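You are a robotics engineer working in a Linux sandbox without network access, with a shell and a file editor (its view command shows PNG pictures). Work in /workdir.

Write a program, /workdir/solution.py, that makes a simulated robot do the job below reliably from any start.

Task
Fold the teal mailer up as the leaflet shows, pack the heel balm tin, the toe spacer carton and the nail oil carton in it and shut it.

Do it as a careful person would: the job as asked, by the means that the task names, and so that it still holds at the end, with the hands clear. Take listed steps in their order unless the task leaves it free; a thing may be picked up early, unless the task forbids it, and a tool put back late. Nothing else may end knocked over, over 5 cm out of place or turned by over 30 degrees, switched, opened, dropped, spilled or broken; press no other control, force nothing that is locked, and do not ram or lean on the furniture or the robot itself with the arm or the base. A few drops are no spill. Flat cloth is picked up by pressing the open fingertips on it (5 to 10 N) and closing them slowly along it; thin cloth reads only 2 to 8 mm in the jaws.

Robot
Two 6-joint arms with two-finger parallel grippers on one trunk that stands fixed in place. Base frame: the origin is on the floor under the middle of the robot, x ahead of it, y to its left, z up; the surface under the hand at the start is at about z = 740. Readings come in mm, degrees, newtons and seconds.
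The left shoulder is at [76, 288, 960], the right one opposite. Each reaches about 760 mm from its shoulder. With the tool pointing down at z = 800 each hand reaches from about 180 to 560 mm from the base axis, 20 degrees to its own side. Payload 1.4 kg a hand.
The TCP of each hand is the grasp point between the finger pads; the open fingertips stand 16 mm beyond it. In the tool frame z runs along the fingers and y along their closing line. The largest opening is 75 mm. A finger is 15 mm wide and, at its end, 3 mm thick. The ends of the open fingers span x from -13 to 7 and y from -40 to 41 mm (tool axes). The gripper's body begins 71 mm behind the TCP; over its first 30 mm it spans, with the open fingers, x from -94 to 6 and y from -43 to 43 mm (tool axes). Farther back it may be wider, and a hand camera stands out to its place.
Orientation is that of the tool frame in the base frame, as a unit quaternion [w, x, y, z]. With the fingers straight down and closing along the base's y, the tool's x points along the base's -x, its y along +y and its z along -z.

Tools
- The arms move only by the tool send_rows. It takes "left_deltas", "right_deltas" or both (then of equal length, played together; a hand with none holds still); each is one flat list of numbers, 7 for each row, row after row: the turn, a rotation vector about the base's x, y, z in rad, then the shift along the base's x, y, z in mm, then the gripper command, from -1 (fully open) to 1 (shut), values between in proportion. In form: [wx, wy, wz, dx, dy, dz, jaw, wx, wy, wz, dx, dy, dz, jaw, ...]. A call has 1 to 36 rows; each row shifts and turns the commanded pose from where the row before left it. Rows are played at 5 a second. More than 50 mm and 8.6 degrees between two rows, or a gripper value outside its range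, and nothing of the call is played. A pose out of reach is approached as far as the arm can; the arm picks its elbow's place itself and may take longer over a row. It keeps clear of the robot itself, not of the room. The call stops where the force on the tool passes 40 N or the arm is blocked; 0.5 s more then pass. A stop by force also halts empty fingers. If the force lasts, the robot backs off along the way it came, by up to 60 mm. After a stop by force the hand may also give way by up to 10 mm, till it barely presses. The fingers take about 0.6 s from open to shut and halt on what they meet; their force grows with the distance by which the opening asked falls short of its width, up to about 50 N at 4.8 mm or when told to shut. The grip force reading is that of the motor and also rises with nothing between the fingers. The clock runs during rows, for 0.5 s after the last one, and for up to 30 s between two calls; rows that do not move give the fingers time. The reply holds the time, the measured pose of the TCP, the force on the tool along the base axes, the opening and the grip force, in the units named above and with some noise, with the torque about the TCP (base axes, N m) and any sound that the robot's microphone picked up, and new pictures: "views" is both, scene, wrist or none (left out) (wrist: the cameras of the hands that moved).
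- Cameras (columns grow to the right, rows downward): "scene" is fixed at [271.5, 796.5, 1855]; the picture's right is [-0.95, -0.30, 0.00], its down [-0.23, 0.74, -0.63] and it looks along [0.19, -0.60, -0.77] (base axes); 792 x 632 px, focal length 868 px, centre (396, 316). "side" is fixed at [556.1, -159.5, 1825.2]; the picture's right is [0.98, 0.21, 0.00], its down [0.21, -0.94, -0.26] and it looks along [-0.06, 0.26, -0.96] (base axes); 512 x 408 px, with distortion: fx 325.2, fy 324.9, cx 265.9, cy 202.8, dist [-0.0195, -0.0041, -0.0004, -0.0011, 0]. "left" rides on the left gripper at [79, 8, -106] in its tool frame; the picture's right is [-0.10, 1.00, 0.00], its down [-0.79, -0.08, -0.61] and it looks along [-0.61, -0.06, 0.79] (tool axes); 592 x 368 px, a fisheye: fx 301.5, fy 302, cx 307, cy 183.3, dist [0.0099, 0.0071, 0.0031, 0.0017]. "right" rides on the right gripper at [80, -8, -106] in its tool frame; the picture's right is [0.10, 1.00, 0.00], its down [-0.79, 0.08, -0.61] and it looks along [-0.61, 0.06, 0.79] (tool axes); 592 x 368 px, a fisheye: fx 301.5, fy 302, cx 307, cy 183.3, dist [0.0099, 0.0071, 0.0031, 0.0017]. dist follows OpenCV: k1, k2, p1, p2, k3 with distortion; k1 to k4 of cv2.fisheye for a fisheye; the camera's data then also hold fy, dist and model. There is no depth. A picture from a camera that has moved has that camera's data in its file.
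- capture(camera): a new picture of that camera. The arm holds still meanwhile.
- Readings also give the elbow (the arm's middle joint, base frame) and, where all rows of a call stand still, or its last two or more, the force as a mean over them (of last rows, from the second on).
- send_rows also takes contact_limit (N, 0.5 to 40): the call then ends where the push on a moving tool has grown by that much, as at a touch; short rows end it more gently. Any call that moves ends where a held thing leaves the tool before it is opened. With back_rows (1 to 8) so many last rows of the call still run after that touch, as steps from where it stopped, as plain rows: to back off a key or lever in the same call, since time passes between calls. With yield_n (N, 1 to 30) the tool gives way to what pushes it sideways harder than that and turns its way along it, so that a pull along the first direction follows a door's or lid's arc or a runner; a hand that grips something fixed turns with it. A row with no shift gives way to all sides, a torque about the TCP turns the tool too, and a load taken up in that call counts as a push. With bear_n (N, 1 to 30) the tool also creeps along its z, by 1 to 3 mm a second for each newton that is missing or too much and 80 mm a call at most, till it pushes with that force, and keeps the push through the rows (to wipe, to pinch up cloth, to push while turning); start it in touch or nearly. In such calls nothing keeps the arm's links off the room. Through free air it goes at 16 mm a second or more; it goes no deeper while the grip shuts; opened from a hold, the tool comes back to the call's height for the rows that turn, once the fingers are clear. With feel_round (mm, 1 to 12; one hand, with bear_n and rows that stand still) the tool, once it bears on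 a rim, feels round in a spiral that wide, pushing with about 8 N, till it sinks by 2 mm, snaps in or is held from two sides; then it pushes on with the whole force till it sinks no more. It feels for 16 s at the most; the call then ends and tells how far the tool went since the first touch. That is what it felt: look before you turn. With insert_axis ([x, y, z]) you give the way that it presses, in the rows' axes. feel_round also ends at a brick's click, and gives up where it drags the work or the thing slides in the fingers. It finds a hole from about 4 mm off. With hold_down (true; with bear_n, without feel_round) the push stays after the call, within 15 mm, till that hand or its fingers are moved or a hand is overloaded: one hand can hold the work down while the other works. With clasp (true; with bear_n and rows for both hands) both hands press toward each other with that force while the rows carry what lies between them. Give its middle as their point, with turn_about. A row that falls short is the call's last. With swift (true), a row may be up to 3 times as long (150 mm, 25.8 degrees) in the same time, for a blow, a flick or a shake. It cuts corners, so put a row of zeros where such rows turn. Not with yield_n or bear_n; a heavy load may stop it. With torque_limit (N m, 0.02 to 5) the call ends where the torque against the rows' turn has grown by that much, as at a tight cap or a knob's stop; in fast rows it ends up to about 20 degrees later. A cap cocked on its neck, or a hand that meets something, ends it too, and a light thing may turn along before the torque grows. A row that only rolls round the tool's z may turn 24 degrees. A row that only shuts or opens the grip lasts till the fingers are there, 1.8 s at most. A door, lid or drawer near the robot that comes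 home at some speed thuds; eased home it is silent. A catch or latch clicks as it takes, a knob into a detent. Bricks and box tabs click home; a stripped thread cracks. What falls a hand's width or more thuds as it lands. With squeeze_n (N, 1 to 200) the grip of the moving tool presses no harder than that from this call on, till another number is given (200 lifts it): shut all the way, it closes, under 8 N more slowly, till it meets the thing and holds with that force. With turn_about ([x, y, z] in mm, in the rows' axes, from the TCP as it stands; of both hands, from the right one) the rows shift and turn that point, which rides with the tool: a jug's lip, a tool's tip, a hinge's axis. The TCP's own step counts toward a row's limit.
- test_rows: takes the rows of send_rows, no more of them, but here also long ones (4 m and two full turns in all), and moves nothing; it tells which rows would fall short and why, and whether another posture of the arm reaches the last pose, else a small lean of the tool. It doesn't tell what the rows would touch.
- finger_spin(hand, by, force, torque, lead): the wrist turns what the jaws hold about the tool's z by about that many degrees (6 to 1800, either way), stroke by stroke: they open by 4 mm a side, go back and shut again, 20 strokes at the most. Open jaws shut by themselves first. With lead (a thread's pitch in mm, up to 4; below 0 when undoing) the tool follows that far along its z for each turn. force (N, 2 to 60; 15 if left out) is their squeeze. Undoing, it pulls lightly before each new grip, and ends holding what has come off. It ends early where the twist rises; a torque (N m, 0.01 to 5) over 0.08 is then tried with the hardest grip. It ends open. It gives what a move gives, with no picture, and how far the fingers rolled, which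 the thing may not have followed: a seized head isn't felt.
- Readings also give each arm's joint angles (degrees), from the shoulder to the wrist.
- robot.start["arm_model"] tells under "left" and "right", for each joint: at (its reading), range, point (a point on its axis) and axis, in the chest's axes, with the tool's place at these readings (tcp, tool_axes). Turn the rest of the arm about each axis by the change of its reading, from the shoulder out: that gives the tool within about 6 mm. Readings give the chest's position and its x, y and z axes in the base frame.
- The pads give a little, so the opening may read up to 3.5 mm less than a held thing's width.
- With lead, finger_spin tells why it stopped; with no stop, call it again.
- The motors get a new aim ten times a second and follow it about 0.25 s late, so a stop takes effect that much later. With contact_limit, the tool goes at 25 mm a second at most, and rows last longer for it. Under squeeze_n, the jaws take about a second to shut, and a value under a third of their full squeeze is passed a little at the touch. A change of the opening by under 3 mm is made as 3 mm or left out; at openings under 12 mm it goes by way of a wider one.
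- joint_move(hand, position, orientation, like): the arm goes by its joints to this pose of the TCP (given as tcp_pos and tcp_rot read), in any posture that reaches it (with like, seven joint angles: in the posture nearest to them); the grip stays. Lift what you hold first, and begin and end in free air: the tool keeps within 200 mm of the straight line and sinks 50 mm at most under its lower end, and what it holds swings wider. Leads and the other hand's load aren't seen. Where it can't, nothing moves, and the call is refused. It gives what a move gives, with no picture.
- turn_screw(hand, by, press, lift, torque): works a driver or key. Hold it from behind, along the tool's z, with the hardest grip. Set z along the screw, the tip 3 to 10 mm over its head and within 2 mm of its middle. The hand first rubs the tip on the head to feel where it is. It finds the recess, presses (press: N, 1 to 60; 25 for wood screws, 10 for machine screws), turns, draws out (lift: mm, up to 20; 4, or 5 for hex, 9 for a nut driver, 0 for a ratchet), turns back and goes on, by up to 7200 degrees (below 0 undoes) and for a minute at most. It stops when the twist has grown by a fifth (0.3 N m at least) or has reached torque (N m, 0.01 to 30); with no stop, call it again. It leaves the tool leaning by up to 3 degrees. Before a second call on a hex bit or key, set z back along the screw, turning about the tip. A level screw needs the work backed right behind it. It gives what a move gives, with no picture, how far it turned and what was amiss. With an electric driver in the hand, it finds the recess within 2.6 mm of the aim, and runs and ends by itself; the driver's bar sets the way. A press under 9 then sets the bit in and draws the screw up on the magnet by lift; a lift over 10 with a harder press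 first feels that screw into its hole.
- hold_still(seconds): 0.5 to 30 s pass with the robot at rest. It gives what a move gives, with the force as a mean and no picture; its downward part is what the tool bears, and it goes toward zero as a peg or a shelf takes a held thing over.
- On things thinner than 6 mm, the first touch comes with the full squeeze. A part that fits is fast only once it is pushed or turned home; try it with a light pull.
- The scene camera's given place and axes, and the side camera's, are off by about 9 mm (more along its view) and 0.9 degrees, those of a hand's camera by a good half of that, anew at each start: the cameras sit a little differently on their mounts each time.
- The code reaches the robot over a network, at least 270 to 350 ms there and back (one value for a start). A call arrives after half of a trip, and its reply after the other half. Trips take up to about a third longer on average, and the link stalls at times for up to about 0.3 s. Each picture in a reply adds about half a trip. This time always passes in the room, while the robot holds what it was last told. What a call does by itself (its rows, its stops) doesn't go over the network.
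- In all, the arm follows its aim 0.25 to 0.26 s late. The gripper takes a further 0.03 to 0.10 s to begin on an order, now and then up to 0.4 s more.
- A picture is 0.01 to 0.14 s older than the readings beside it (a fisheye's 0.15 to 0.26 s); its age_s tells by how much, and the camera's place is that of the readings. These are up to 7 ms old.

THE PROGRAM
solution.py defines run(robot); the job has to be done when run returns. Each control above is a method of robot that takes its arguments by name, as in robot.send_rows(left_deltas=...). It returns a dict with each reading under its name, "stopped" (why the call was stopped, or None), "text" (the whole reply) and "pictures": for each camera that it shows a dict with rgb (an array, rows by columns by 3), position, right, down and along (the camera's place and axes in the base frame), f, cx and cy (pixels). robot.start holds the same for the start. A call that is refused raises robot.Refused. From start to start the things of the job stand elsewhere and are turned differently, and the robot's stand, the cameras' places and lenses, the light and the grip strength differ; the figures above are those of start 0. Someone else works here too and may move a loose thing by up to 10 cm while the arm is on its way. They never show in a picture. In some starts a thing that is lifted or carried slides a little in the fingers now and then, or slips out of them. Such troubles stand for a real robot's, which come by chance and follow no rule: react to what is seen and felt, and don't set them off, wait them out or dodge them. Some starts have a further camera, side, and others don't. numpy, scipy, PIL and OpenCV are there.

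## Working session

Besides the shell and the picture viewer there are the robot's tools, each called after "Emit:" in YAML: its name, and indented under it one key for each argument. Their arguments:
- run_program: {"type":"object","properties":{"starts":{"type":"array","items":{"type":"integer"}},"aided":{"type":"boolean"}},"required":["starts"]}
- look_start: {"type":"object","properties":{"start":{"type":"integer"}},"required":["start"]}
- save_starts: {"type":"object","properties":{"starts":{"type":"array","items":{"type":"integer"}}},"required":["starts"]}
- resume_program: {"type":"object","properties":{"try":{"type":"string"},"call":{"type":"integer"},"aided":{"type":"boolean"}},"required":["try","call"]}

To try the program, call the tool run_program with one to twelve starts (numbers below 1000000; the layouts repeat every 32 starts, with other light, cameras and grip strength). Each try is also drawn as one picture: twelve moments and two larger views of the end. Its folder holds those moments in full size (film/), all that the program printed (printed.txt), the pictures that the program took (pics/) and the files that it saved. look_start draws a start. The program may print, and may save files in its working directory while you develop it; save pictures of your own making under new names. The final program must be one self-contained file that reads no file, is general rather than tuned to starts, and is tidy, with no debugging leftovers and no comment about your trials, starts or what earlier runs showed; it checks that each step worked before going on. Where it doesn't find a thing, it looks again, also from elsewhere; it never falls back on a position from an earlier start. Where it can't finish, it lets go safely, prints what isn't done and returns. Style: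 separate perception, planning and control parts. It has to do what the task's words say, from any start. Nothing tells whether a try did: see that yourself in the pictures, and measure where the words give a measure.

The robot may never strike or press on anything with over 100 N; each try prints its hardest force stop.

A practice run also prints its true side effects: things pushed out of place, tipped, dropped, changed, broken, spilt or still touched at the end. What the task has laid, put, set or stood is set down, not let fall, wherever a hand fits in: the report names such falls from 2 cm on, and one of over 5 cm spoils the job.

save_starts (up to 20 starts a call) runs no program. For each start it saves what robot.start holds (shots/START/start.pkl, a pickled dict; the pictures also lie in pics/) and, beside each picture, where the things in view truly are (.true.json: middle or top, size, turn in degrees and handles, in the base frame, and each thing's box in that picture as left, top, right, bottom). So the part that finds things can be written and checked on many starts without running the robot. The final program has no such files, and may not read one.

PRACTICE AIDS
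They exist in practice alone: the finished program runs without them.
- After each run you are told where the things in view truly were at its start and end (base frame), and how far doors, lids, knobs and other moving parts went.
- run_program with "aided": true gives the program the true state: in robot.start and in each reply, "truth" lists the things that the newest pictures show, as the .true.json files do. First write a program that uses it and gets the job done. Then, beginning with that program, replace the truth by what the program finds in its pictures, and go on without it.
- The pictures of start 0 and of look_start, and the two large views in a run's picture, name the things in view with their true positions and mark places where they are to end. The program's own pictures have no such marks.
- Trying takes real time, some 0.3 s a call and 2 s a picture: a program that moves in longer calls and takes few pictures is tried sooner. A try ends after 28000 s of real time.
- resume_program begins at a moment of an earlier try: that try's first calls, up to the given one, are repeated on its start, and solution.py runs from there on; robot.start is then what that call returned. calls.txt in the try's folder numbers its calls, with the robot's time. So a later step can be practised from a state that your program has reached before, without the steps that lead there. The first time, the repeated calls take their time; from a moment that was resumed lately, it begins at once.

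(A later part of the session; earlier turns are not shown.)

```bash
cd /workdir && wc -l src/*.py dev/*.py && cat src/10_geom.py src/20_arm.py
```

```text
   95 src/10_geom.py
  110 src/20_arm.py
  125 src/30_mailer.py
  295 src/50_plan.py
  215 src/55_moves.py
  127 src/60_control.py
  321 dev/L.py
   17 dev/body.py
   30 dev/cam.py
   90 dev/ctl0.py
   24 dev/e1.py
   20 dev/e2.py
   17 dev/e3.py
   20 dev/e4.py
   16 dev/e5.py
   27 dev/e6.py
   12 dev/e7.py
   30 dev/e8.py
   20 dev/e9.py
   39 dev/fake.py
   13 dev/fitplate.py
   32 dev/geo.py
   31 dev/kin.py
    9 dev/lay.py
   43 dev/lib0.py
   65 dev/model0.py
   11 dev/mont.py
   44 dev/off.py
   45 dev/viz.py
 1943 total
"""Folds a die-cut mailer, packs three things in it and shuts it.

Lengths are in mm, angles in degrees and forces in N.  The mailer's frame has
its origin on the table under the middle of the base, x toward the lid, y to
the left and z up.
"""
import itertools

import cv2
import numpy as np

# ======================================================================
# Geometry
# ======================================================================

X, Y, Z = np.eye(3)
DOWN = np.diag([-1., 1., -1.])
TABLE_Z = 740.


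def vec(*values):
    return np.array(values, float)


def sin(angle):
    return np.sin(np.radians(angle))


def cos(angle):
    return np.cos(np.radians(angle))


def wrap(angle):
    return (angle + 180.) % 360. - 180.


def heading(azimuth):
    return vec(cos(azimuth), sin(azimuth), 0.)


def unit(v):
    return v / (np.linalg.norm(v, axis=-1, keepdims=True) + 1e-12)


def axis_rotation(axis, angle):
    """Rotation (or a stack of them) about coordinate axis 0, 1 or 2."""
    c, s = cos(angle), sin(angle)
    i, j = (axis + 1) % 3, (axis + 2) % 3
    R = np.zeros(np.shape(angle) + (3, 3))
    R[..., axis, axis] = 1.
    R[..., i, i] = R[..., j, j] = c
    R[..., j, i], R[..., i, j] = s, -s
    return R


def rx(angle):
    return axis_rotation(0, angle)


def ry(angle):
    return axis_rotation(1, angle)


def rz(angle):
    return axis_rotation(2, angle)


def rotation(turn):
    """Rotation matrix of a rotation vector in degrees."""
    return cv2.Rodrigues(np.radians(np.asarray(turn, float)))[0]


def turn_of(R):
    """Rotation vector, in degrees, of a rotation matrix."""
    return np.degrees(cv2.Rodrigues(R)[0][:, 0])


def from_quaternion(q):
    w, v = q[0], np.array(q[1:], float)
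    return rotation(unit(v) * 2 * np.degrees(np.arctan2(np.linalg.norm(v), w)))


def apply(R, v):
    return (R @ np.asarray(v, float)[..., None])[..., 0]


def transposed(R):
    return np.swapaxes(R, -1, -2)


def frame_of(place):
    """Rotation and origin of a thing that stands at (x, y, yaw) on the table."""
    return rz(place[2]), vec(place[0], place[1], TABLE_Z)


# ======================================================================
# Model of the robot
# ======================================================================

SIDE = {'left': 1., 'right': -1.}
OTHER = {'left': 'right', 'right': 'left'}
JOINT_LOW = vec(-148, -88, 2, -88, 2, -118)
JOINT_HIGH = vec(173, 118, 175, 88, 178, 118)
UPPER_ARM, FOREARM, WRIST_LINK, ELBOW_BEND = 264., 252.3, 73.9, 13.76
WRIST_TO_TCP = vec(44., 0., 166.3)
TIP = vec(0., 0., 16.)
OPEN = 75.


def shoulder(hand):
    return vec(60., 300. * SIDE[hand], 960.)


def forward(hand, q):
    """Shoulder, elbow, wrist, wrist centre, TCP and tool axes at joint angles q."""
    s = SIDE[hand]
    q = np.moveaxis(np.asarray(q, float), -1, 0)
    swing = rz(-s * q[0])
    start = shoulder(hand) + 20. * swing[..., 0]
    elbow = start + UPPER_ARM * (swing @ ry(q[1]))[..., 2]
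    wrist = elbow + FOREARM * (swing @ ry(q[1] + q[2] - ELBOW_BEND))[..., 2]
    pitched = swing @ ry(q[1] + q[2] + q[3])
    centre = wrist + WRIST_LINK * pitched[..., 2]
    R = pitched @ rx(s * (90. - q[4])) @ rz(-s * q[5])
    return start, elbow, wrist, centre, centre + R @ WRIST_TO_TCP, R


def inverse(hand, p, R):
    """Joint angles for a tool pose, and how far inside the arm's limits it is."""
    s = SIDE[hand]
    d = p - R @ WRIST_TO_TCP - shoulder(hand)
    swing = np.degrees(np.arctan2(d[..., 1], d[..., 0]))
    M = rz(-swing) @ R
    pitch = (np.degrees(np.arctan2(M[..., 0, 2], M[..., 2, 2])) + 30.) % 360. - 30.
    yaw = np.degrees(np.arcsin(np.clip(-M[..., 1, 2], -1., 1.)))
    N = rx(-yaw) @ ry(-pitch) @ M
    roll = np.degrees(np.arctan2(N[..., 1, 0], N[..., 0, 0]))
    out = np.hypot(d[..., 0], d[..., 1]) - 20. - WRIST_LINK * sin(pitch)
    up = d[..., 2] - WRIST_LINK * cos(pitch)
    span = np.hypot(out, up)
    fold = (span ** 2 - UPPER_ARM ** 2 - FOREARM ** 2) / (2 * UPPER_ARM * FOREARM)
    elbow = np.degrees(np.arccos(np.clip(fold, -1., 1.)))
    lift = np.degrees(np.arctan2(out, up)
                      - np.arctan2(FOREARM * sin(elbow), UPPER_ARM + FOREARM * cos(elbow)))
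    q = np.stack([-s * swing, lift, elbow + ELBOW_BEND, pitch - lift - elbow - ELBOW_BEND,
                  90. - s * yaw, -s * roll], -1)
    margin = np.minimum(q - JOINT_LOW, JOINT_HIGH - q).min(-1)
    return q, np.minimum(margin, 0.5 * (UPPER_ARM + FOREARM - span))


def lever_arms(hand, q, point):
    """Motion of a tool point (m per rad) for each joint, as a 6 x 3 array."""
    *_, p, R = forward(hand, q + np.vstack([np.zeros(6), 0.01 * np.eye(6)]))
    moved = p + R @ point
    return (moved[1:] - moved[0]) / 1000. / np.radians(0.01)


def hand_shape():
    """Balls that stand for the hand: centres, radii and the finger (0: none) of each."""
    balls = []
    depth = (0, 16, 36, 46, 61, 78)
    back_edge, thickness = (-6, -20, -48, -62, -94, -94), (3, 7, 14, 18, 24, 24)
    for finger, d in itertools.product((1, -1), (0, 6, 12, 19, 27, 36, 46, 56, 68)):
        back, half = np.interp(d, depth, back_edge), np.interp(d, depth, thickness) / 2
        for x in np.linspace(7 - half, back + half, 2 + d // 19):
            balls.append((x, finger * half, 16 - d, half, finger))
    balls += [(x, y, -78, 17, 0) for x in (-9, -32, -55, -79) for y in (-28, 0, 28)]
    balls += [(-44, 0, z, 34, 0) for z in (-115, -140, -166, -185)]
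    balls += [(x, 0, z, r, 0) for x, z, r in ((5, -135, 9), (20, -131, 8), (35, -127, 8),
                                              (50, -122, 8), (63, -118, 8), (83, -111, 20))]
    balls = np.array(balls, float)
    return balls[:, :3], balls[:, 3], balls[:, 4]


HAND_CENTRES, HAND_RADII, HAND_FINGER = hand_shape()
LINK_SHARES = [np.arange(1, n + 1) / n for n in (2, 7, 5)]
RADII = np.r_[HAND_RADII, [36.] * 2, [34.] * 7, [40.] * 5]
IS_FINGER = np.r_[HAND_FINGER != 0, [False] * 14]
IS_CAMERA = np.r_[HAND_CENTRES[:, 0] > 10., [False] * 14]
FROM_TIP = np.r_[16. - HAND_CENTRES[:, 2], [300.] * 14]


def arm_balls(hand, q, opening):
    """Centres of the balls that cover hand and arm, for a stack of postures."""
    start, elbow, wrist, centre, p, R = forward(hand, q)
    local = HAND_CENTRES + opening[:, None, None] / 2 * HAND_FINGER[:, None] * Y
    links = [a[:, None] + (b - a)[:, None] * share[:, None] for a, b, share
             in zip((centre, wrist, elbow), (wrist, elbow, start), LINK_SHARES)]
    return np.concatenate([local @ transposed(R) + p[:, None]] + links, 1)


def gap_to_trunk(balls):
    """Room between each ball of hand and wrist and the plate that carries the arms."""
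    b = balls[:, :-12]
    ahead = np.maximum(b[..., 0] - np.where(IS_CAMERA[:-12], 150., 183.), 0.)
    return np.hypot(ahead, np.maximum(b[..., 2] - 880., 0.)) - RADII[:-12] - 12.


def gap_between_arms(a, b):
    big = RADII > 6.
    a, b, r = a[:, big], b[:, big], RADII[big]
    square = (a * a).sum(2)[:, :, None] + (b * b).sum(2)[:, None] - 2 * a @ transposed(b)
    return (np.sqrt(np.maximum(square, 0.)) - r[:, None] - r).min((1, 2))
```

```bash
cd /workdir && cat src/30_mailer.py src/50_plan.py
```

```text
# ======================================================================
# Model of the mailer
# ======================================================================

CARD = 2.8
HALF_DEPTH, HALF_WIDTH, WALL = 61.5, 103., 63.2
FLANK = {1: 'left', -1: 'right'}


class Panel:
    """A flat part of the blank; it folds up about a crease on its parent."""

    def __init__(self, name, parent, crease, inward, corners):
        self.name, self.parent = name, parent
        self.crease = vec(*crease, 0.)
        self.inward = inward
        self.axis = np.cross(Z, heading(inward))
        self.corners = np.c_[np.array(corners, float), np.zeros(len(corners))]


def blank_panels():
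    def mirrored(corners):
        return [(u, -v) for u, v in corners[::-1]]

    def rectangle(u0, u1, v0, v1):
        return [(u0, v0), (u1, v0), (u1, v1), (u0, v1)]

    rounded = [(283 + 18 * cos(a), 69.5 + 18 * sin(a)) for a in (0, 45, 90)]
    ear = [(64.5, 99.8), (122.7, 99.8), (120.5, 134), (106.5, 158), (68, 158), (64.5, 154)]
    wing = [(128, 91.8), (236, 91.8), (218, 146.5), (178, 146.5), (158, 134), (140, 119), (130, 104)]
    inner = [(-58.5, 173.1), (58.5, 173.1), (55.5, 234.7), (-55.5, 234.7)]
    panels = [
        Panel('base', None, (0, 0), 0, rectangle(-61.5, 61.5, -103, 103)),
        Panel('front', 'base', (-61.5, 0), 0, rectangle(-124.7, -61.5, -99.8, 99.8)),
        Panel('back', 'base', (61.5, 0), 180, rectangle(61.5, 124.7, -99.8, 99.8)),
        Panel('lid', 'back', (124.7, 0), 180, rectangle(124.7, 244, -91.8, 91.8)),
        Panel('tuck', 'lid', (244, 0), 180, [(244, -87.5)] + mirrored(rounded) + rounded + [(244, 87.5)])]
    for s, flank in FLANK.items():
        for name, parent, v, corners in (
                ('front ear', 'front', 99.8, [(-u, v) for u, v in ear[::-1]]),
                ('back ear', 'back', 99.8, ear),
                ('outer', 'base', 103., rectangle(-62.5, 62.5, 103, 166.4)),
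                ('top', flank + ' outer', 166.4, rectangle(-58.5, 58.5, 166.4, 173.1)),
                ('inner', flank + ' top', 173.1, inner),
                ('wing', 'lid', 91.8, wing)):
            panels.append(Panel(f'{flank} {name}', parent, (0, s * v), -90 * s,
                                corners if s > 0 else mirrored(corners)))
    return panels


PANELS = blank_panels()
INDEX = {panel.name: i for i, panel in enumerate(PANELS)}


def panel_borders():
    """Outward normals and offsets of the borders of each panel, padded to eight."""
    normals, offsets = np.zeros((len(PANELS), 8, 3)), np.zeros((len(PANELS), 8))
    for i, panel in enumerate(PANELS):
        n = unit(np.cross(np.roll(panel.corners, -1, 0) - panel.corners, Z))
        normals[i, :len(n)], offsets[i, :len(n)] = n, (n * panel.corners).sum(1)
    return normals, offsets


BORDER_NORMALS, BORDER_OFFSETS = panel_borders()


def panel_frames(angles):
    """Rotation and shift of each panel in the mailer's frame, for (stacks of) crease angles."""
    R = np.zeros(angles.shape + (3, 3))
    p = np.zeros(angles.shape + (3,))
    R[..., 0, :, :], p[..., 0, :] = np.eye(3), CARD / 2 * Z
    for i, panel in enumerate(PANELS[1:], 1):
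        axis = int(np.argmax(np.abs(panel.axis)))
        fold = axis_rotation(axis, angles[..., i] * panel.axis[axis])
        up = INDEX[panel.parent]
        R[..., i, :, :] = R[..., up, :, :] @ fold
        p[..., i, :] = p[..., up, :] + apply(R[..., up, :, :], panel.crease - fold @ panel.crease)
    return R, p


def gap_to_panels(points, frames):
    """Distance of points (n, m, 3) in the mailer's frame from each panel: (n, panels, m)."""
    R, p = frames
    planes = np.concatenate([BORDER_NORMALS @ transposed(R), R[..., None, :, 2]], 2)
    offsets = apply(planes, p)
    offsets[..., :8] += BORDER_OFFSETS
    n = len(points)
    heights = planes.reshape(n, -1, 3).astype('f') @ transposed(points).astype('f')
    heights = heights.reshape(n, len(PANELS), 9, -1) - offsets[..., None].astype('f')
    beside = np.maximum(heights[:, :, :8].max(2), 0.)
    return np.hypot(beside, heights[:, :, 8]) - CARD / 2


class Mailer:
    """Where the mailer stands, (x, y, yaw), and how far each crease is folded."""

    def __init__(self, place, angles=None):
        self.place = np.array(place, float)
        self.angles = np.zeros(len(PANELS)) if angles is None else np.array(angles, float)

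    def __getitem__(self, name):
        return self.angles[INDEX[name]]

    def __setitem__(self, name, angle):
        self.angles[INDEX[name]] = angle

    def folded(self, folds):
        other = Mailer(self.place, self.angles)
        for name, angle in folds.items():
            other[name] = angle
        return other

    def on_panel(self, name, u, v):
        """A point of the flat blank as it now stands, and the way that folds its panel on."""
        R, p = panel_frames(self.angles)
        i = INDEX[name]
        return R[i] @ vec(u, v, 0.) + p[i], R[i][:, 2]

    def outlines(self):
        """The corners of each panel in the robot's frame."""
        R, p = panel_frames(self.angles)
        turn, origin = frame_of(self.place)
        return [(panel.corners @ R[i].T + p[i]) @ turn.T + origin for i, panel in enumerate(PANELS)]


# ======================================================================
# Planning: hand poses, rehearsal of a move, choice of its postures
# ======================================================================

PARK = vec(-15, 0, 105, 75, 90, 0)


class Trouble(Exception):
    """A step did not go as it should."""


class Way:
    """A waypoint: the tool's `point` is to be `at` a place, with axes R.

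    What is left out stays as it was.  `force` is the push that the hand is to
    exert, `shut` tells the fingers to squeeze (`opening` is then what they are
    expected to reach), `touch` names the panels that the fingers may lie
    against and `folds` the crease angles that are expected there.
    """

    KEPT = ('at', 'R', 'point', 'opening', 'shut', 'force', 'touch')

    def __init__(self, at=None, R=None, point=None, opening=None, shut=None, force=None,
                 touch=None, folds=None, place=None, step=25., turn=6., rows=1):
        self.at, self.R, self.point, self.opening = at, R, point, opening
        self.shut, self.force, self.touch = shut, force, touch
        self.folds, self.place = folds or {}, place
        self.step, self.turn, self.rows = step, turn, rows

    def following(self, last, place):
        """This waypoint in the robot's frame, filled in from the one before."""
        turn, origin = frame_of(place)
        full = Way(step=self.step, turn=self.turn, rows=self.rows)
        for key in self.KEPT:
            value = getattr(self, key)
            if value is None:
                value = getattr(last, key)
            elif key in ('at', 'R', 'force'):
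                value = turn @ value + (origin if key == 'at' else 0.)
            setattr(full, key, value)
        return full

    def tcp(self):
        return self.at - self.R @ self.point


def free_way(hand, q, opening):
    *_, p, R = forward(hand, q)
    return Way(p + R @ TIP, R, TIP, opening, False, np.zeros(3), ())


class Track:
    """The poses on the way from one full waypoint to the next."""

    def __init__(self, a, b, coarse=False):
        swing = turn_of(b.R @ a.R.T)
        length, angle = np.linalg.norm(b.at - a.at), np.linalg.norm(swing)
        if coarse:
            count = max(length / 30., angle / 15., 1.)
        else:
            count = max(length / b.step, angle / b.turn, np.linalg.norm(b.force - a.force) / 3.,
                        b.rows)
        self.share = share = np.arange(1., np.ceil(count) + 1.) / np.ceil(count)
        self.R = np.array([rotation(swing * t) @ a.R for t in share])
        self.point, self.force = self.between(a.point, b.point), self.between(a.force, b.force)
        self.p = self.between(a.at, b.at) - apply(self.R, self.point)
        self.opening = self.between(a.opening, b.opening)

    def between(self, a, b):
        return a + np.multiply.outer(self.share, b - a)


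class Block:
    """Something on the table that the hands and the mailer have to keep clear of."""

    def __init__(self, place, half, top):
        self.place, self.half, self.top = np.array(place, float), np.array(half, float), top

    def gap(self, points):
        turn, origin = frame_of(self.place)
        local = (points - origin) @ turn
        beside = np.maximum(np.abs(local[..., :2]) - self.half, 0.)
        return np.sqrt((beside ** 2).sum(-1) + np.maximum(local[..., 2] - self.top, 0.) ** 2)


def room_around(balls, places, frames, blocks, touch=None):
    """Room between an arm and each of: mailer, table, other things, trunk; per posture.

    Toward the fingertips less room is asked for, and none at the tips themselves.
    """
    turn = rz(places[:, 2])
    local = (balls[:, :-5] - np.c_[places[:, :2], np.full(len(places), TABLE_Z)][:, None]) @ turn
    gaps = gap_to_panels(local, frames) - RADII[:-5]
    if touch is not None:
        gaps[touch[:, :, None] & IS_FINGER[:-5]] = 99.
    counted = FROM_TIP[:-5] > 10.
    scale = np.clip(FROM_TIP[:-5] / 50., 0.25, 1.)
    near = [gaps.min(1), local[..., 2] - RADII[:-5], np.full(local.shape[:2], 99.)]
    for block in blocks:
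        near[2] = np.minimum(near[2], block.gap(balls[:, :-5]) - RADII[:-5])
    return np.c_[np.stack([(g / scale)[:, counted].min(1) for g in near], 1),
                 gap_to_trunk(balls).min(1)]


class Mover:
    """What rehearsing a move and making it have in common."""

    def __init__(self, box, stance, blocks):
        self.box, self.stance, self.blocks = box, stance, blocks

    def advance(self, hand, way, coarse=False):
        """Takes over a waypoint; gives the track to it and the mailer as it was before."""
        before = Mailer(self.box.place, self.box.angles)
        if way.place is not None:
            self.box.place = np.array(way.place, float)
        for name, angle in way.folds.items():
            self.box[name] = angle
        last, self.stance[hand] = self.stance[hand], way.following(self.stance[hand], self.box.place)
        return Track(last, self.stance[hand], coarse), before

    def here(self, hand):
        """Place of the hand's tool point and its axes, in the mailer's frame."""
        turn, origin = frame_of(self.box.place)
        return (self.stance[hand].at - origin) @ turn, turn.T @ self.stance[hand].R


class Rehearsal(Mover):
    """Goes through a move in thought and tells how much room it leaves."""

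    def __init__(self, start):
        super().__init__(Mailer(start.box.place, start.box.angles), dict(start.stance), start.blocks)
        self.samples = []

    def note(self, hand, p, R, opening, places, angles):
        sample = {'places': places, 'angles': angles}
        for h, way in self.stance.items():
            n = len(p)
            touch = np.zeros((n, len(PANELS)), bool)
            touch[:, [INDEX[name] for name in way.touch]] = True
            pose = (p, R, opening) if h == hand else (
                np.tile(way.tcp(), (n, 1)), np.tile(way.R, (n, 1, 1)), np.full(n, way.opening))
            sample[h] = pose + (touch,)
        self.samples.append(sample)

    def reach(self, hand, way):
        self.stance[hand] = way = way.following(free_way(hand, PARK, self.stance[hand].opening),
                                                self.box.place)
        self.note(hand, way.tcp()[None], way.R[None], vec(way.opening),
                  self.box.place[None].copy(), self.box.angles[None].copy())

    def move(self, hand, *ways, **_):
        for way in ways:
            track, before = self.advance(hand, way, coarse=True)
            self.note(hand, track.p, track.R, track.opening,
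                      track.between(before.place, self.box.place),
                      track.between(before.angles, self.box.angles))

    def park(self, hand):
        self.stance[hand] = free_way(hand, PARK, self.stance[hand].opening)

    def look(self, *_, **__):
        pass

    def push_home(self, *_, **__):
        pass

    def check_grip(self, *_, **__):
        pass

    def margins(self):
        """For each pose: the room of each arm (limits, four kinds of gap), then between the arms."""
        places, angles = (np.concatenate([s[key] for s in self.samples]) for key in ('places', 'angles'))
        frames = panel_frames(angles)
        columns, balls = [], []
        for hand in SIDE:
            p, R, opening, touch = (np.concatenate(part) for part in zip(*(s[hand] for s in self.samples)))
            q, margin = inverse(hand, p, R)
            balls.append(arm_balls(hand, q, opening))
            balls[-1] += (p - forward(hand, q)[4])[:, None]
            columns += [2. * margin[:, None], room_around(balls[-1], places, frames, self.blocks, touch)]
        return np.hstack(columns + [gap_between_arms(*balls)[:, None] - 20.])


def tunable(**limits):
    """Marks a move whose named arguments may be chosen within these limits."""
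    def mark(move):
        move.limits = limits
        return move
    return mark


def rate(start, move, choice):
    """A smooth measure of the room that a move leaves, and the least room."""
    rehearsal = Rehearsal(start)
    move(rehearsal, **choice)
    margins = rehearsal.margins()
    least = margins.min()
    return least - 4. * np.log(np.exp((least - margins) / 4.).sum(1).mean()), least


def tune(start, move, seeds, enough=12., trials=300):
    """The arguments for a move that leave the most room, found by climbing from the seeds."""
    random = np.random.default_rng(0)
    names = list(move.limits)
    low, high = np.array([move.limits[name] for name in names], float).T
    rated = [(*rate(start, move, seed), seed) for seed in seeds]
    for _, least, seed in rated:
        if least >= enough:
            return seed, least
    best = None
    for score, least, choice in sorted(rated, key=lambda r: -r[0])[:4]:
        spread = 0.08
        for _ in range(trials):
            change = random.normal(0., spread, len(names)) * (random.random(len(names)) < 0.5)
            values = np.clip(vec(*(choice[name] for name in names)) + change * (high - low), low, high)
            trial = {**choice, **dict(zip(names, values))}
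            new_score, new_least = rate(start, move, trial)
            spread = np.clip(spread * (1.3 if new_score > score else 0.95), 0.015, 0.15)
            if new_score > score:
                score, least, choice = new_score, new_least, trial
            if least >= enough:
                return choice, least
        if best is None or least > best[1]:
            best = choice, least
    return best


def free_route(start, hand, q_from, q_to, opening):
    """Postures by which an arm gets through free air from one posture to another."""
    other = start.stance[OTHER[hand]]
    other_balls = arm_balls(OTHER[hand], inverse(OTHER[hand], other.tcp(), other.R)[0][None],
                            vec(other.opening))
    R, p = panel_frames(start.box.angles)

    def room(q):
        n = len(q)
        balls = arm_balls(hand, q, np.full(n, opening))
        frames = np.broadcast_to(R, (n,) + R.shape), np.broadcast_to(p, (n,) + p.shape)
        around = room_around(balls, np.tile(start.box.place, (n, 1)), frames, start.blocks)
        tips = balls[:, FROM_TIP < 1., 2].min(1) - TABLE_Z
        return np.c_[around, tips, gap_between_arms(balls, other_balls) - 20.].min(1)

    nodes = [q_from, q_to, PARK]
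    random = np.random.default_rng(0)
    for q in (q_from, q_to, (q_from + q_to) / 2):
        *_, tcp, axes = forward(hand, q)
        shifts = [60 * Z, 120 * Z, 190 * Z, -60 * axes[:, 2], -120 * axes[:, 2]]
        shifts += list(random.normal(0., 70., (14, 3)) + 70 * Z)
        lifted, margin = inverse(hand, tcp + np.array(shifts), np.tile(axes, (len(shifts), 1, 1)))
        nodes += list(lifted[margin > 3.]) + [(q + PARK) / 2 + random.normal(0., 10., 6) for _ in range(4)]
    nodes = np.clip(nodes, JOINT_LOW + 2., JOINT_HIGH - 2.)
    nodes[:2] = q_from, q_to
    own = room(nodes)
    tcp = forward(hand, nodes)[4]
    length = (np.linalg.norm(tcp[:, None] - tcp, axis=2)
              + 3. * np.abs(nodes[:, None] - nodes).max(2) + 30.)
    for asked in (25., 12., 4.):
        cost = length.copy()
        unfit = np.nonzero(own[2:] < asked)[0] + 2
        cost[unfit] = cost[:, unfit] = np.inf
        checked = set()
        while True:
            route = shortest_route(cost)
            if route is None:
                break
            for i, j in zip(route, route[1:]):
                if (i, j) not in checked:
                    checked.add((i, j))
                    share = np.linspace(0., 1., int(length[i, j] / 15.) + 2)
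                    need = np.minimum(np.minimum(own[i] - 4. + 0.1 * share * length[i, j],
                                                 own[j] - 4. + 0.1 * (1. - share) * length[i, j]), asked)
                    if (room(nodes[i] + share[:, None] * (nodes[j] - nodes[i])) < need).any():
                        cost[i, j] = cost[j, i] = np.inf
                        break
            else:
                return nodes[route]
    raise Trouble(f'the {hand} arm finds no free way')


def shortest_route(cost):
    """Cheapest chain of nodes from node 0 to node 1, or None."""
    total, came_from = cost[0].copy(), np.zeros(len(cost), int)
    total[0] = 0.
    for _ in range(4):
        via = total[:, None] + cost
        better = via.min(0) < total
        came_from[better], total[better] = via.argmin(0)[better], via.min(0)[better]
    if not np.isfinite(total[1]):
        return None
    route = [1]
    while route[-1]:
        route.append(int(came_from[route[-1]]))
    return route[::-1]
```

```bash
cd /workdir && cat src/55_moves.py src/60_control.py
```

```text
# ======================================================================
# Planning: the moves
# ======================================================================

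NO_FORCE = np.zeros(3)


def rest_after(angle):
    """Where a crease comes to rest after it was folded this far."""
    return float(np.interp(angle, (0, 15, 88, 113, 180), (0, 3, 44, 62.5, 112)))


def posture(lean_u, lean_v, camera):
    """Tool axes: the hand leans over the mailer by these angles, its camera toward an azimuth."""
    return rotation(vec(-lean_v, lean_u, 0.)) @ rz(camera + 180.) @ DOWN


def tip_corner(R, direction):
    """The point of the shut fingertips that leads in this direction."""
    d = direction @ R
    return vec(.5 + 6.5 * np.tanh(8. * d[0]), 3. * np.tanh(8. * d[1]), 16.)


class Fork:
    """The two fingers astride a panel's free edge, closing across its crease.

    The outer finger is the one beyond the edge.  `camera` (1 or -1) is the side
    of the hand's camera and `lean` the hand's lean along the crease, away from it.
    """

    def __init__(self, name, camera, lean, along):
        panel = PANELS[INDEX[name]]
        self.azimuth, self.camera, self.lean = panel.inward, camera, lean
        self.inward = heading(panel.inward)
        self.crease = panel.crease + along * panel.axis + CARD / 2 * Z
        self.length = ((panel.crease - panel.corners) @ self.inward).max()

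    def axes(self, tilt):
        """The hand leans outward, over the free edge, by tilt."""
        return (rz(self.azimuth) @ ry(-tilt) @ rx(-self.camera * self.lean)
                @ rz(180. + 90. * self.camera) @ DOWN)

    def outer(self, opening):
        return vec(.5 - 6.5 * np.tanh(self.lean / 5.), -self.camera * opening / 2, 16.)

    def inner(self, opening):
        return self.outer(-opening)

    def ray(self, angle):
        return sin(angle) * Z - cos(angle) * self.inward

    def on_panel(self, angle, radius):
        return self.crease + radius * self.ray(angle)


@tunable(lean=(-35, 35), along=(-75, 75))
def pry_up(m, hand, name, camera, lean, along, tilt):
    """Lifts a flat panel: one finger pins the crease, the other pinches the edge and rises."""
    fork = Fork(name, camera, lean, along)
    foot = fork.on_panel(0., -7.) + CARD / 2 * Z
    m.reach(hand, Way(foot + 35 * Z, fork.axes(3.), fork.inner(OPEN), OPEN, touch=(name,)))
    m.look(hand)
    m.move(hand, Way(foot + 6 * Z, step=10.), Way(foot, step=2.), Way(force=-16 * Z), still=1)
    m.move(hand, Way(force=2 * fork.inward - 16 * Z, shut=True), still=5, squeeze=10.)
    m.check_grip(hand, fork.length - 8., OPEN - 2.)
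    m.move(hand, Way(R=fork.axes(-10.), turn=2., folds={name: 12.}),
           Way(R=fork.axes(-tilt), turn=3., folds={name: tilt}))
    rest = rest_after(tilt + 2.)
    m.move(hand, Way(R=fork.axes(-rest), turn=5., folds={name: rest}), Way(force=-5 * Z, shut=False, rows=2),
           Way(foot + 5 * Z, force=NO_FORCE), Way(foot + 35 * Z))


def take_hold(m, hand, name, fork, tilt):
    """Clamps a raised panel between the fingers; gives the grip's distance from the crease."""
    def layout():
        angle = m.box[name]
        slant = min(tilt, 90. - angle)
        return angle, slant, min(46., fork.length * sin(angle) / cos(slant))

    def outer_at(angle):
        return fork.on_panel(angle, fork.length) - depth * fork.ray(90. - slant) - CARD / 2 * fork.inward

    def spanned(angle):
        return CARD + min(depth * np.tan(np.radians(90. - slant - angle)), fork.length * cos(angle))

    start, slant, depth = layout()
    wide = min(spanned(start) + 26., OPEN)
    m.reach(hand, Way(outer_at(start) - 12 * fork.inward + (depth + 15.) * fork.ray(90. - slant),
                      fork.axes(slant), fork.outer(wide), wide, touch=(name,)))
    m.look(hand)
    start, slant, depth = layout()
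    wide = min(spanned(start) + 26., OPEN)
    beside = outer_at(start) - 12 * fork.inward
    narrow = spanned(start) + 3.
    m.move(hand, Way(beside + (depth + 10.) * fork.ray(90. - slant), fork.axes(slant), fork.outer(wide), wide),
           Way(beside, step=10.), Way(outer_at(start), step=6.),
           Way(point=fork.outer(narrow), opening=narrow, rows=3), Way(shut=True, force=-2 * Z),
           still=3, squeeze=HARDEST_GRIP)
    m.move(hand, *(Way(outer_at(a), point=fork.outer(spanned(a)), opening=spanned(a), folds={name: a},
                       force=-4 * Z, step=8.) for a in np.linspace(start, 90. - slant, 4)), still=1)
    m.check_grip(hand, 0.3, 9.)
    return fork.length - depth


def clamped(name, fork, radius, angle, **more):
    """The waypoint at which the clamped panel stands at this angle."""
    return Way(fork.on_panel(angle, radius), fork.axes(90. - angle), fork.outer(0.),
               folds={name: angle}, **more)


def swing_to(m, name, fork, radius, angle, **more):
    count = int(abs(angle - m.box[name]) / 15.) + 1
    return [clamped(name, fork, radius, a, **more) for a in np.linspace(m.box[name], angle, count + 1)[1:]]


def let_go(m, hand, name, fork, radius, tilt, rest):
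    angle = max(rest, 90. - tilt)
    m.move(hand, *swing_to(m, name, fork, radius, angle, force=-2 * Z))
    wide = min(24. + fork.length * sin(angle - rest), OPEN)
    spot = fork.on_panel(angle, radius) + 10 * fork.ray(angle + 90.)
    m.move(hand, Way(spot + 8 * Z, point=fork.inner(wide), opening=wide, shut=False, force=NO_FORCE,
                     rows=4, folds={name: rest}),
           Way(spot + (fork.length - radius + 20.) * fork.ray(angle), step=15.))


@tunable(lean=(-35, 35), along=(-70, 70), tilt=(15, 35))
def carry(m, hand, camera, lean, along, tilt, route):
    """Slides the mailer along a route of places, by its front wall."""
    fork = Fork('front', camera, lean, along)
    rest = max(m.box['front'], rest_after(88.))
    radius = take_hold(m, hand, 'front', fork, tilt)
    angle = max(88., rest)
    m.move(hand, *swing_to(m, 'front', fork, radius, angle, force=-4 * Z))
    m.move(hand, *(clamped('front', fork, radius, angle, force=-3 * Z, place=place, step=18., turn=5.)
                   for place in route))
    let_go(m, hand, 'front', fork, radius, tilt, rest)


@tunable(lean=(-30, 30), along=(-50, 50), tilt=(20, 45))
def set_front_wall(m, hand, camera, lean, along, tilt, angle):
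    """Folds the front wall so far over that it springs back to upright."""
    fork = Fork('front', camera, lean, along)
    radius = take_hold(m, hand, 'front', fork, tilt)
    m.move(hand, *swing_to(m, 'front', fork, radius, angle, force=-5 * Z), still=2)
    let_go(m, hand, 'front', fork, radius, tilt, rest_after(angle))


def press_down(m, hand, u, v, R, force, height=CARD):
    """Pins the mailer to the table with the shut fingertips."""
    spot = vec(u, v, height)
    m.reach(hand, Way(spot + 15 * Z - 25 * R[:, 2], R, tip_corner(R, -Z), 0.))
    m.look(hand)
    m.move(hand, Way(spot + 6 * Z, step=12.), Way(spot, step=3.), Way(force=-force * Z))


def lift_off(m, hand, distance=40.):
    at, R = m.here(hand)
    m.move(hand, Way(force=NO_FORCE), Way(at + 10 * Z, step=10.), Way(at + 10 * Z - distance * R[:, 2]))


def fingertip_on(m, name, u, v, folds, R, force, **more):
    """The waypoint at which the shut fingertips have pushed a panel to these angles."""
    spot, normal = m.box.folded(folds).on_panel(name, u, v)
    return Way(spot - CARD / 2 * normal, R, tip_corner(R, normal), force=force * normal, folds=folds, **more)


@tunable(lean=(10, 45), hold_u=(0, 45), hold_v=(10, 70), hold_lean_u=(-45, 0), hold_lean_v=(-40, 40),
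         hold_camera=(-180, 360), mid_u=(-10, 50), mid_v=(-40, 50), mid_camera=(-180, 360),
         end_u=(-20, 50), end_v=(-40, 50), end_camera=(-180, 360))
def set_back_wall(m, camera, lean, hold_u, hold_v, hold_lean_u, hold_lean_v, hold_camera,
                  mid_u, mid_v, mid_camera, end_u, end_v, end_camera, angle):
    """The right hand pins the base; the left lifts the lid by its wing and folds the wall over."""
    press_down(m, 'right', hold_u, hold_v, posture(hold_lean_u, hold_lean_v, hold_camera), 16.)
    fork = Fork('back', camera, lean, 0.)
    fork.azimuth = 195.
    inward = heading(fork.azimuth)
    edge = vec(229., 113., 0.)

    def face(depth):
        return fork.inner(6. + .5 * depth) - depth * Z

    m.reach('left', Way(edge - 12 * inward + 30 * Z, fork.axes(10.), face(0.), 0., touch=('left wing',)))
    m.look('left')
    m.move('left', Way(edge - 12 * inward + 8 * Z, step=10.), Way(edge - 12 * inward + Z, force=-1.5 * Z, step=2.),
           Way(edge + Z, force=3 * inward - Z, rows=4), Way(force=6 * inward, rows=3))
    ways = []
    for wall, tilt, depth, push in ((1, 10, 0, 6), (2, 12, 0, 6), (4, 15, 0, 6), (8, 20, 0, 5.5), (14, 25, 0, 5),
                                    (24, 30, 0, 4.5), (36, 32, 3, 4), (48, 32, 8, 3), (60, 30, 14, 2)):
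        folds = {'back': wall, 'lid': min(.7 * wall, 10.)}
        spot, normal = m.box.folded(folds).on_panel('left wing', *edge[:2])
        toward = unit((vec(HALF_DEPTH, 60., 0.) - spot))
        ways.append(Way(spot, fork.axes(tilt), face(depth), force=push * toward + 1.5 * normal,
                        folds=folds, step=10.))
    m.move('left', *ways)
    mid, end = vec(mid_u, mid_v, mid_camera), vec(end_u, end_v, end_camera)

    def pushing(wall, u, v, share):
        folds = {'back': wall, 'lid': 14. * (u - 124.7) / (u - HALF_DEPTH)}
        return fingertip_on(m, 'lid', u, v, folds, posture(*(mid + share * (end - mid))),
                            300. / (u - HALF_DEPTH), step=12.)

    m.move('left', pushing(78., 210., 105., 0.), pushing(92., 195., 85., .2))
    m.move('left', pushing(105., 165., 65., .5), pushing(120., 140., 50., .8))
    m.stance['left'].touch = ()
    lift_off(m, 'right', 110.)
    m.park('right')
    m.move('left', pushing(135., 140., 50., .9), pushing(angle, 140., 50., 1.))
    m.push_home('left', m.box.on_panel('lid', 140., 50.)[1])
    rest = rest_after(angle)
    back = [pushing(a, 140., 50., s) for a, s in ((130., .8), (110., .5), (rest, .2))]
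    for way in back:
        way.force = NO_FORCE
    m.move('left', *back, Way(back[-1].at + vec(30., 0., 10.), folds={'lid': 2.}))


# ======================================================================
# Control: the real arms
# ======================================================================

JOINT_STIFFNESS = vec(1.25, 1.25, 1.5, .35, .23, .2)     # N m per degree
JOINT_FRICTION = vec(.3, .65, .45, .3, .4, .4)           # degrees of lag
FLEX = 0.25                                              # mm per N that the readings don't show
HARDEST_GRIP = 200.


class Hands(Mover):
    """Moves the soft arms along waypoints, making up for friction, load and offsets."""

    def __init__(self, robot, sight):
        super().__init__(None, {}, [])
        self.robot, self.sight, self.reading = robot, sight, robot.start
        self.commanded, self.aim, self.lag, self.trim = {}, {}, {}, {}
        for hand in SIDE:
            self.start_afresh(hand)

    def read_pose(self, hand):
        return (vec(*self.reading[hand + '_tcp_pos']), from_quaternion(self.reading[hand + '_tcp_rot']))

    def read_joints(self, hand):
        return inverse(hand, *self.read_pose(hand))[0]

    def start_afresh(self, hand):
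        """Takes the measured pose for the commanded one."""
        self.commanded[hand] = self.read_pose(hand)
        self.aim[hand] = self.read_joints(hand)
        self.lag[hand], self.trim[hand] = np.zeros(6), np.zeros(6)
        self.stance[hand] = free_way(hand, self.aim[hand] + self.sight.offsets[hand],
                                     self.reading[hand + '_width'])

    def restate(self):
        """Brings the stances in line with what is now known of the joints' offsets."""
        for hand, way in self.stance.items():
            *_, p, way.R = forward(hand, self.aim[hand] + self.sight.offsets[hand])
            way.at = p + way.R @ way.point

    def rows_to(self, hand, q, jaw, push=0.):
        """Rows that take the arm to the true joint angles q."""
        aim = q - self.sight.offsets[hand]
        self.lag[hand] = np.clip(self.lag[hand] + 3. * (aim - self.aim[hand]),
                                 -JOINT_FRICTION, JOINT_FRICTION)
        self.aim[hand] = aim
        asked = np.clip(aim + self.lag[hand] + self.trim[hand] + push, JOINT_LOW + .3, JOINT_HIGH - .3)
        *_, p, R = forward(hand, asked)
        shift, swing = p - self.commanded[hand][0], turn_of(R @ self.commanded[hand][1].T)
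        self.commanded[hand] = p, R
        count = int(max(np.linalg.norm(shift) / 48., np.linalg.norm(swing) / 8.4)) + 1
        return [[*np.radians(swing / count), *(shift / count), jaw]] * count

    def send(self, hand, rows, **options):
        for first in range(0, len(rows), 36):
            deltas = [float(x) for row in rows[first:first + 36] for x in row]
            self.reading = self.robot.send_rows(**{hand + '_deltas': deltas}, views='none', **options)
            short = 'out of reach' in self.reading['text']
            if self.reading['stopped'] or short:
                self.start_afresh(hand)
                raise Trouble(f"the {hand} arm was stopped: {self.reading['stopped'] or 'out of reach'}")

    def move(self, hand, *ways, still=0, squeeze=None):
        rows, jaw = [], self.jaw(hand)
        for way in ways:
            track, _ = self.advance(hand, way)
            postures, _ = inverse(hand, track.p, track.R)
            for q, point, force, opening in zip(postures, track.point, track.force, track.opening):
                jaw = self.jaw(hand, opening)
                rows += self.rows_to(hand, q, jaw, lever_arms(hand, q, point) @ force / JOINT_STIFFNESS)
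        self.send(hand, rows + [[0.] * 6 + [jaw]] * still, **({'squeeze_n': squeeze} if squeeze else {}))

    def jaw(self, hand, opening=None):
        way = self.stance[hand]
        opening = way.opening if opening is None else opening
        return 1. if way.shut else float(np.clip(1. - 2. * opening / OPEN, -1., 1.))

    def travel(self, hand, goal):
        """Goes through free air to a full waypoint."""
        q_to, _ = inverse(hand, goal.tcp(), goal.R)
        route = free_route(self, hand, self.aim[hand] + self.sight.offsets[hand], q_to,
                           max(goal.opening, self.stance[hand].opening))
        self.stance[hand] = goal
        rows = []
        for a, b in zip(route, route[1:]):
            fine = a + np.linspace(0., 1., 9)[:, None] * (b - a)
            *_, p, R = forward(hand, fine)
            count = max(8. * np.linalg.norm(np.diff(p, axis=0), axis=1).max() / 42.,
                        8. * max(np.linalg.norm(turn_of(m)) for m in R[1:] @ transposed(R[:-1])) / 7.6)
            for share in np.arange(1., int(count) + 2.) / (int(count) + 1.):
                rows += self.rows_to(hand, a + share * (b - a), self.jaw(hand))
        self.send(hand, rows)
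        error = self.aim[hand] - self.read_joints(hand)
        self.trim[hand] += error - np.clip(error, -.3, .3)

    def reach(self, hand, way):
        self.travel(hand, way.following(free_way(hand, PARK, self.stance[hand].opening), self.box.place))

    def park(self, hand):
        self.travel(hand, free_way(hand, PARK, self.stance[hand].opening))

    def shortfall(self, hand):
        """From where the hand's tool point truly is to where it is to be."""
        way = self.stance[hand]
        *_, p, R = forward(hand, self.read_joints(hand) + self.sight.offsets[hand])
        return way.at - (p + R @ way.point - FLEX * way.force)

    def push_home(self, hand, direction, most=14.):
        """Pushes harder until the tool point has got as far as it is to go in this direction."""
        turn, _ = frame_of(self.box.place)
        for _ in range(4):
            missing = self.shortfall(hand) @ turn @ direction
            force = self.stance[hand].force @ turn
            if missing < 1. or force @ direction >= most:
                break
            self.move(hand, Way(force=force + direction * min(0.25 * missing, 3.)), still=1)

    def check_grip(self, hand, low, high):
        width = self.reading[hand + '_width']
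        if not low <= width <= high:
            raise Trouble(f'the {hand} fingers stand {width:.0f} mm apart, not {low:.0f} to {high:.0f}')

    def look(self, *hands):
        self.sight.update(self, hands)
        self.restate()
```

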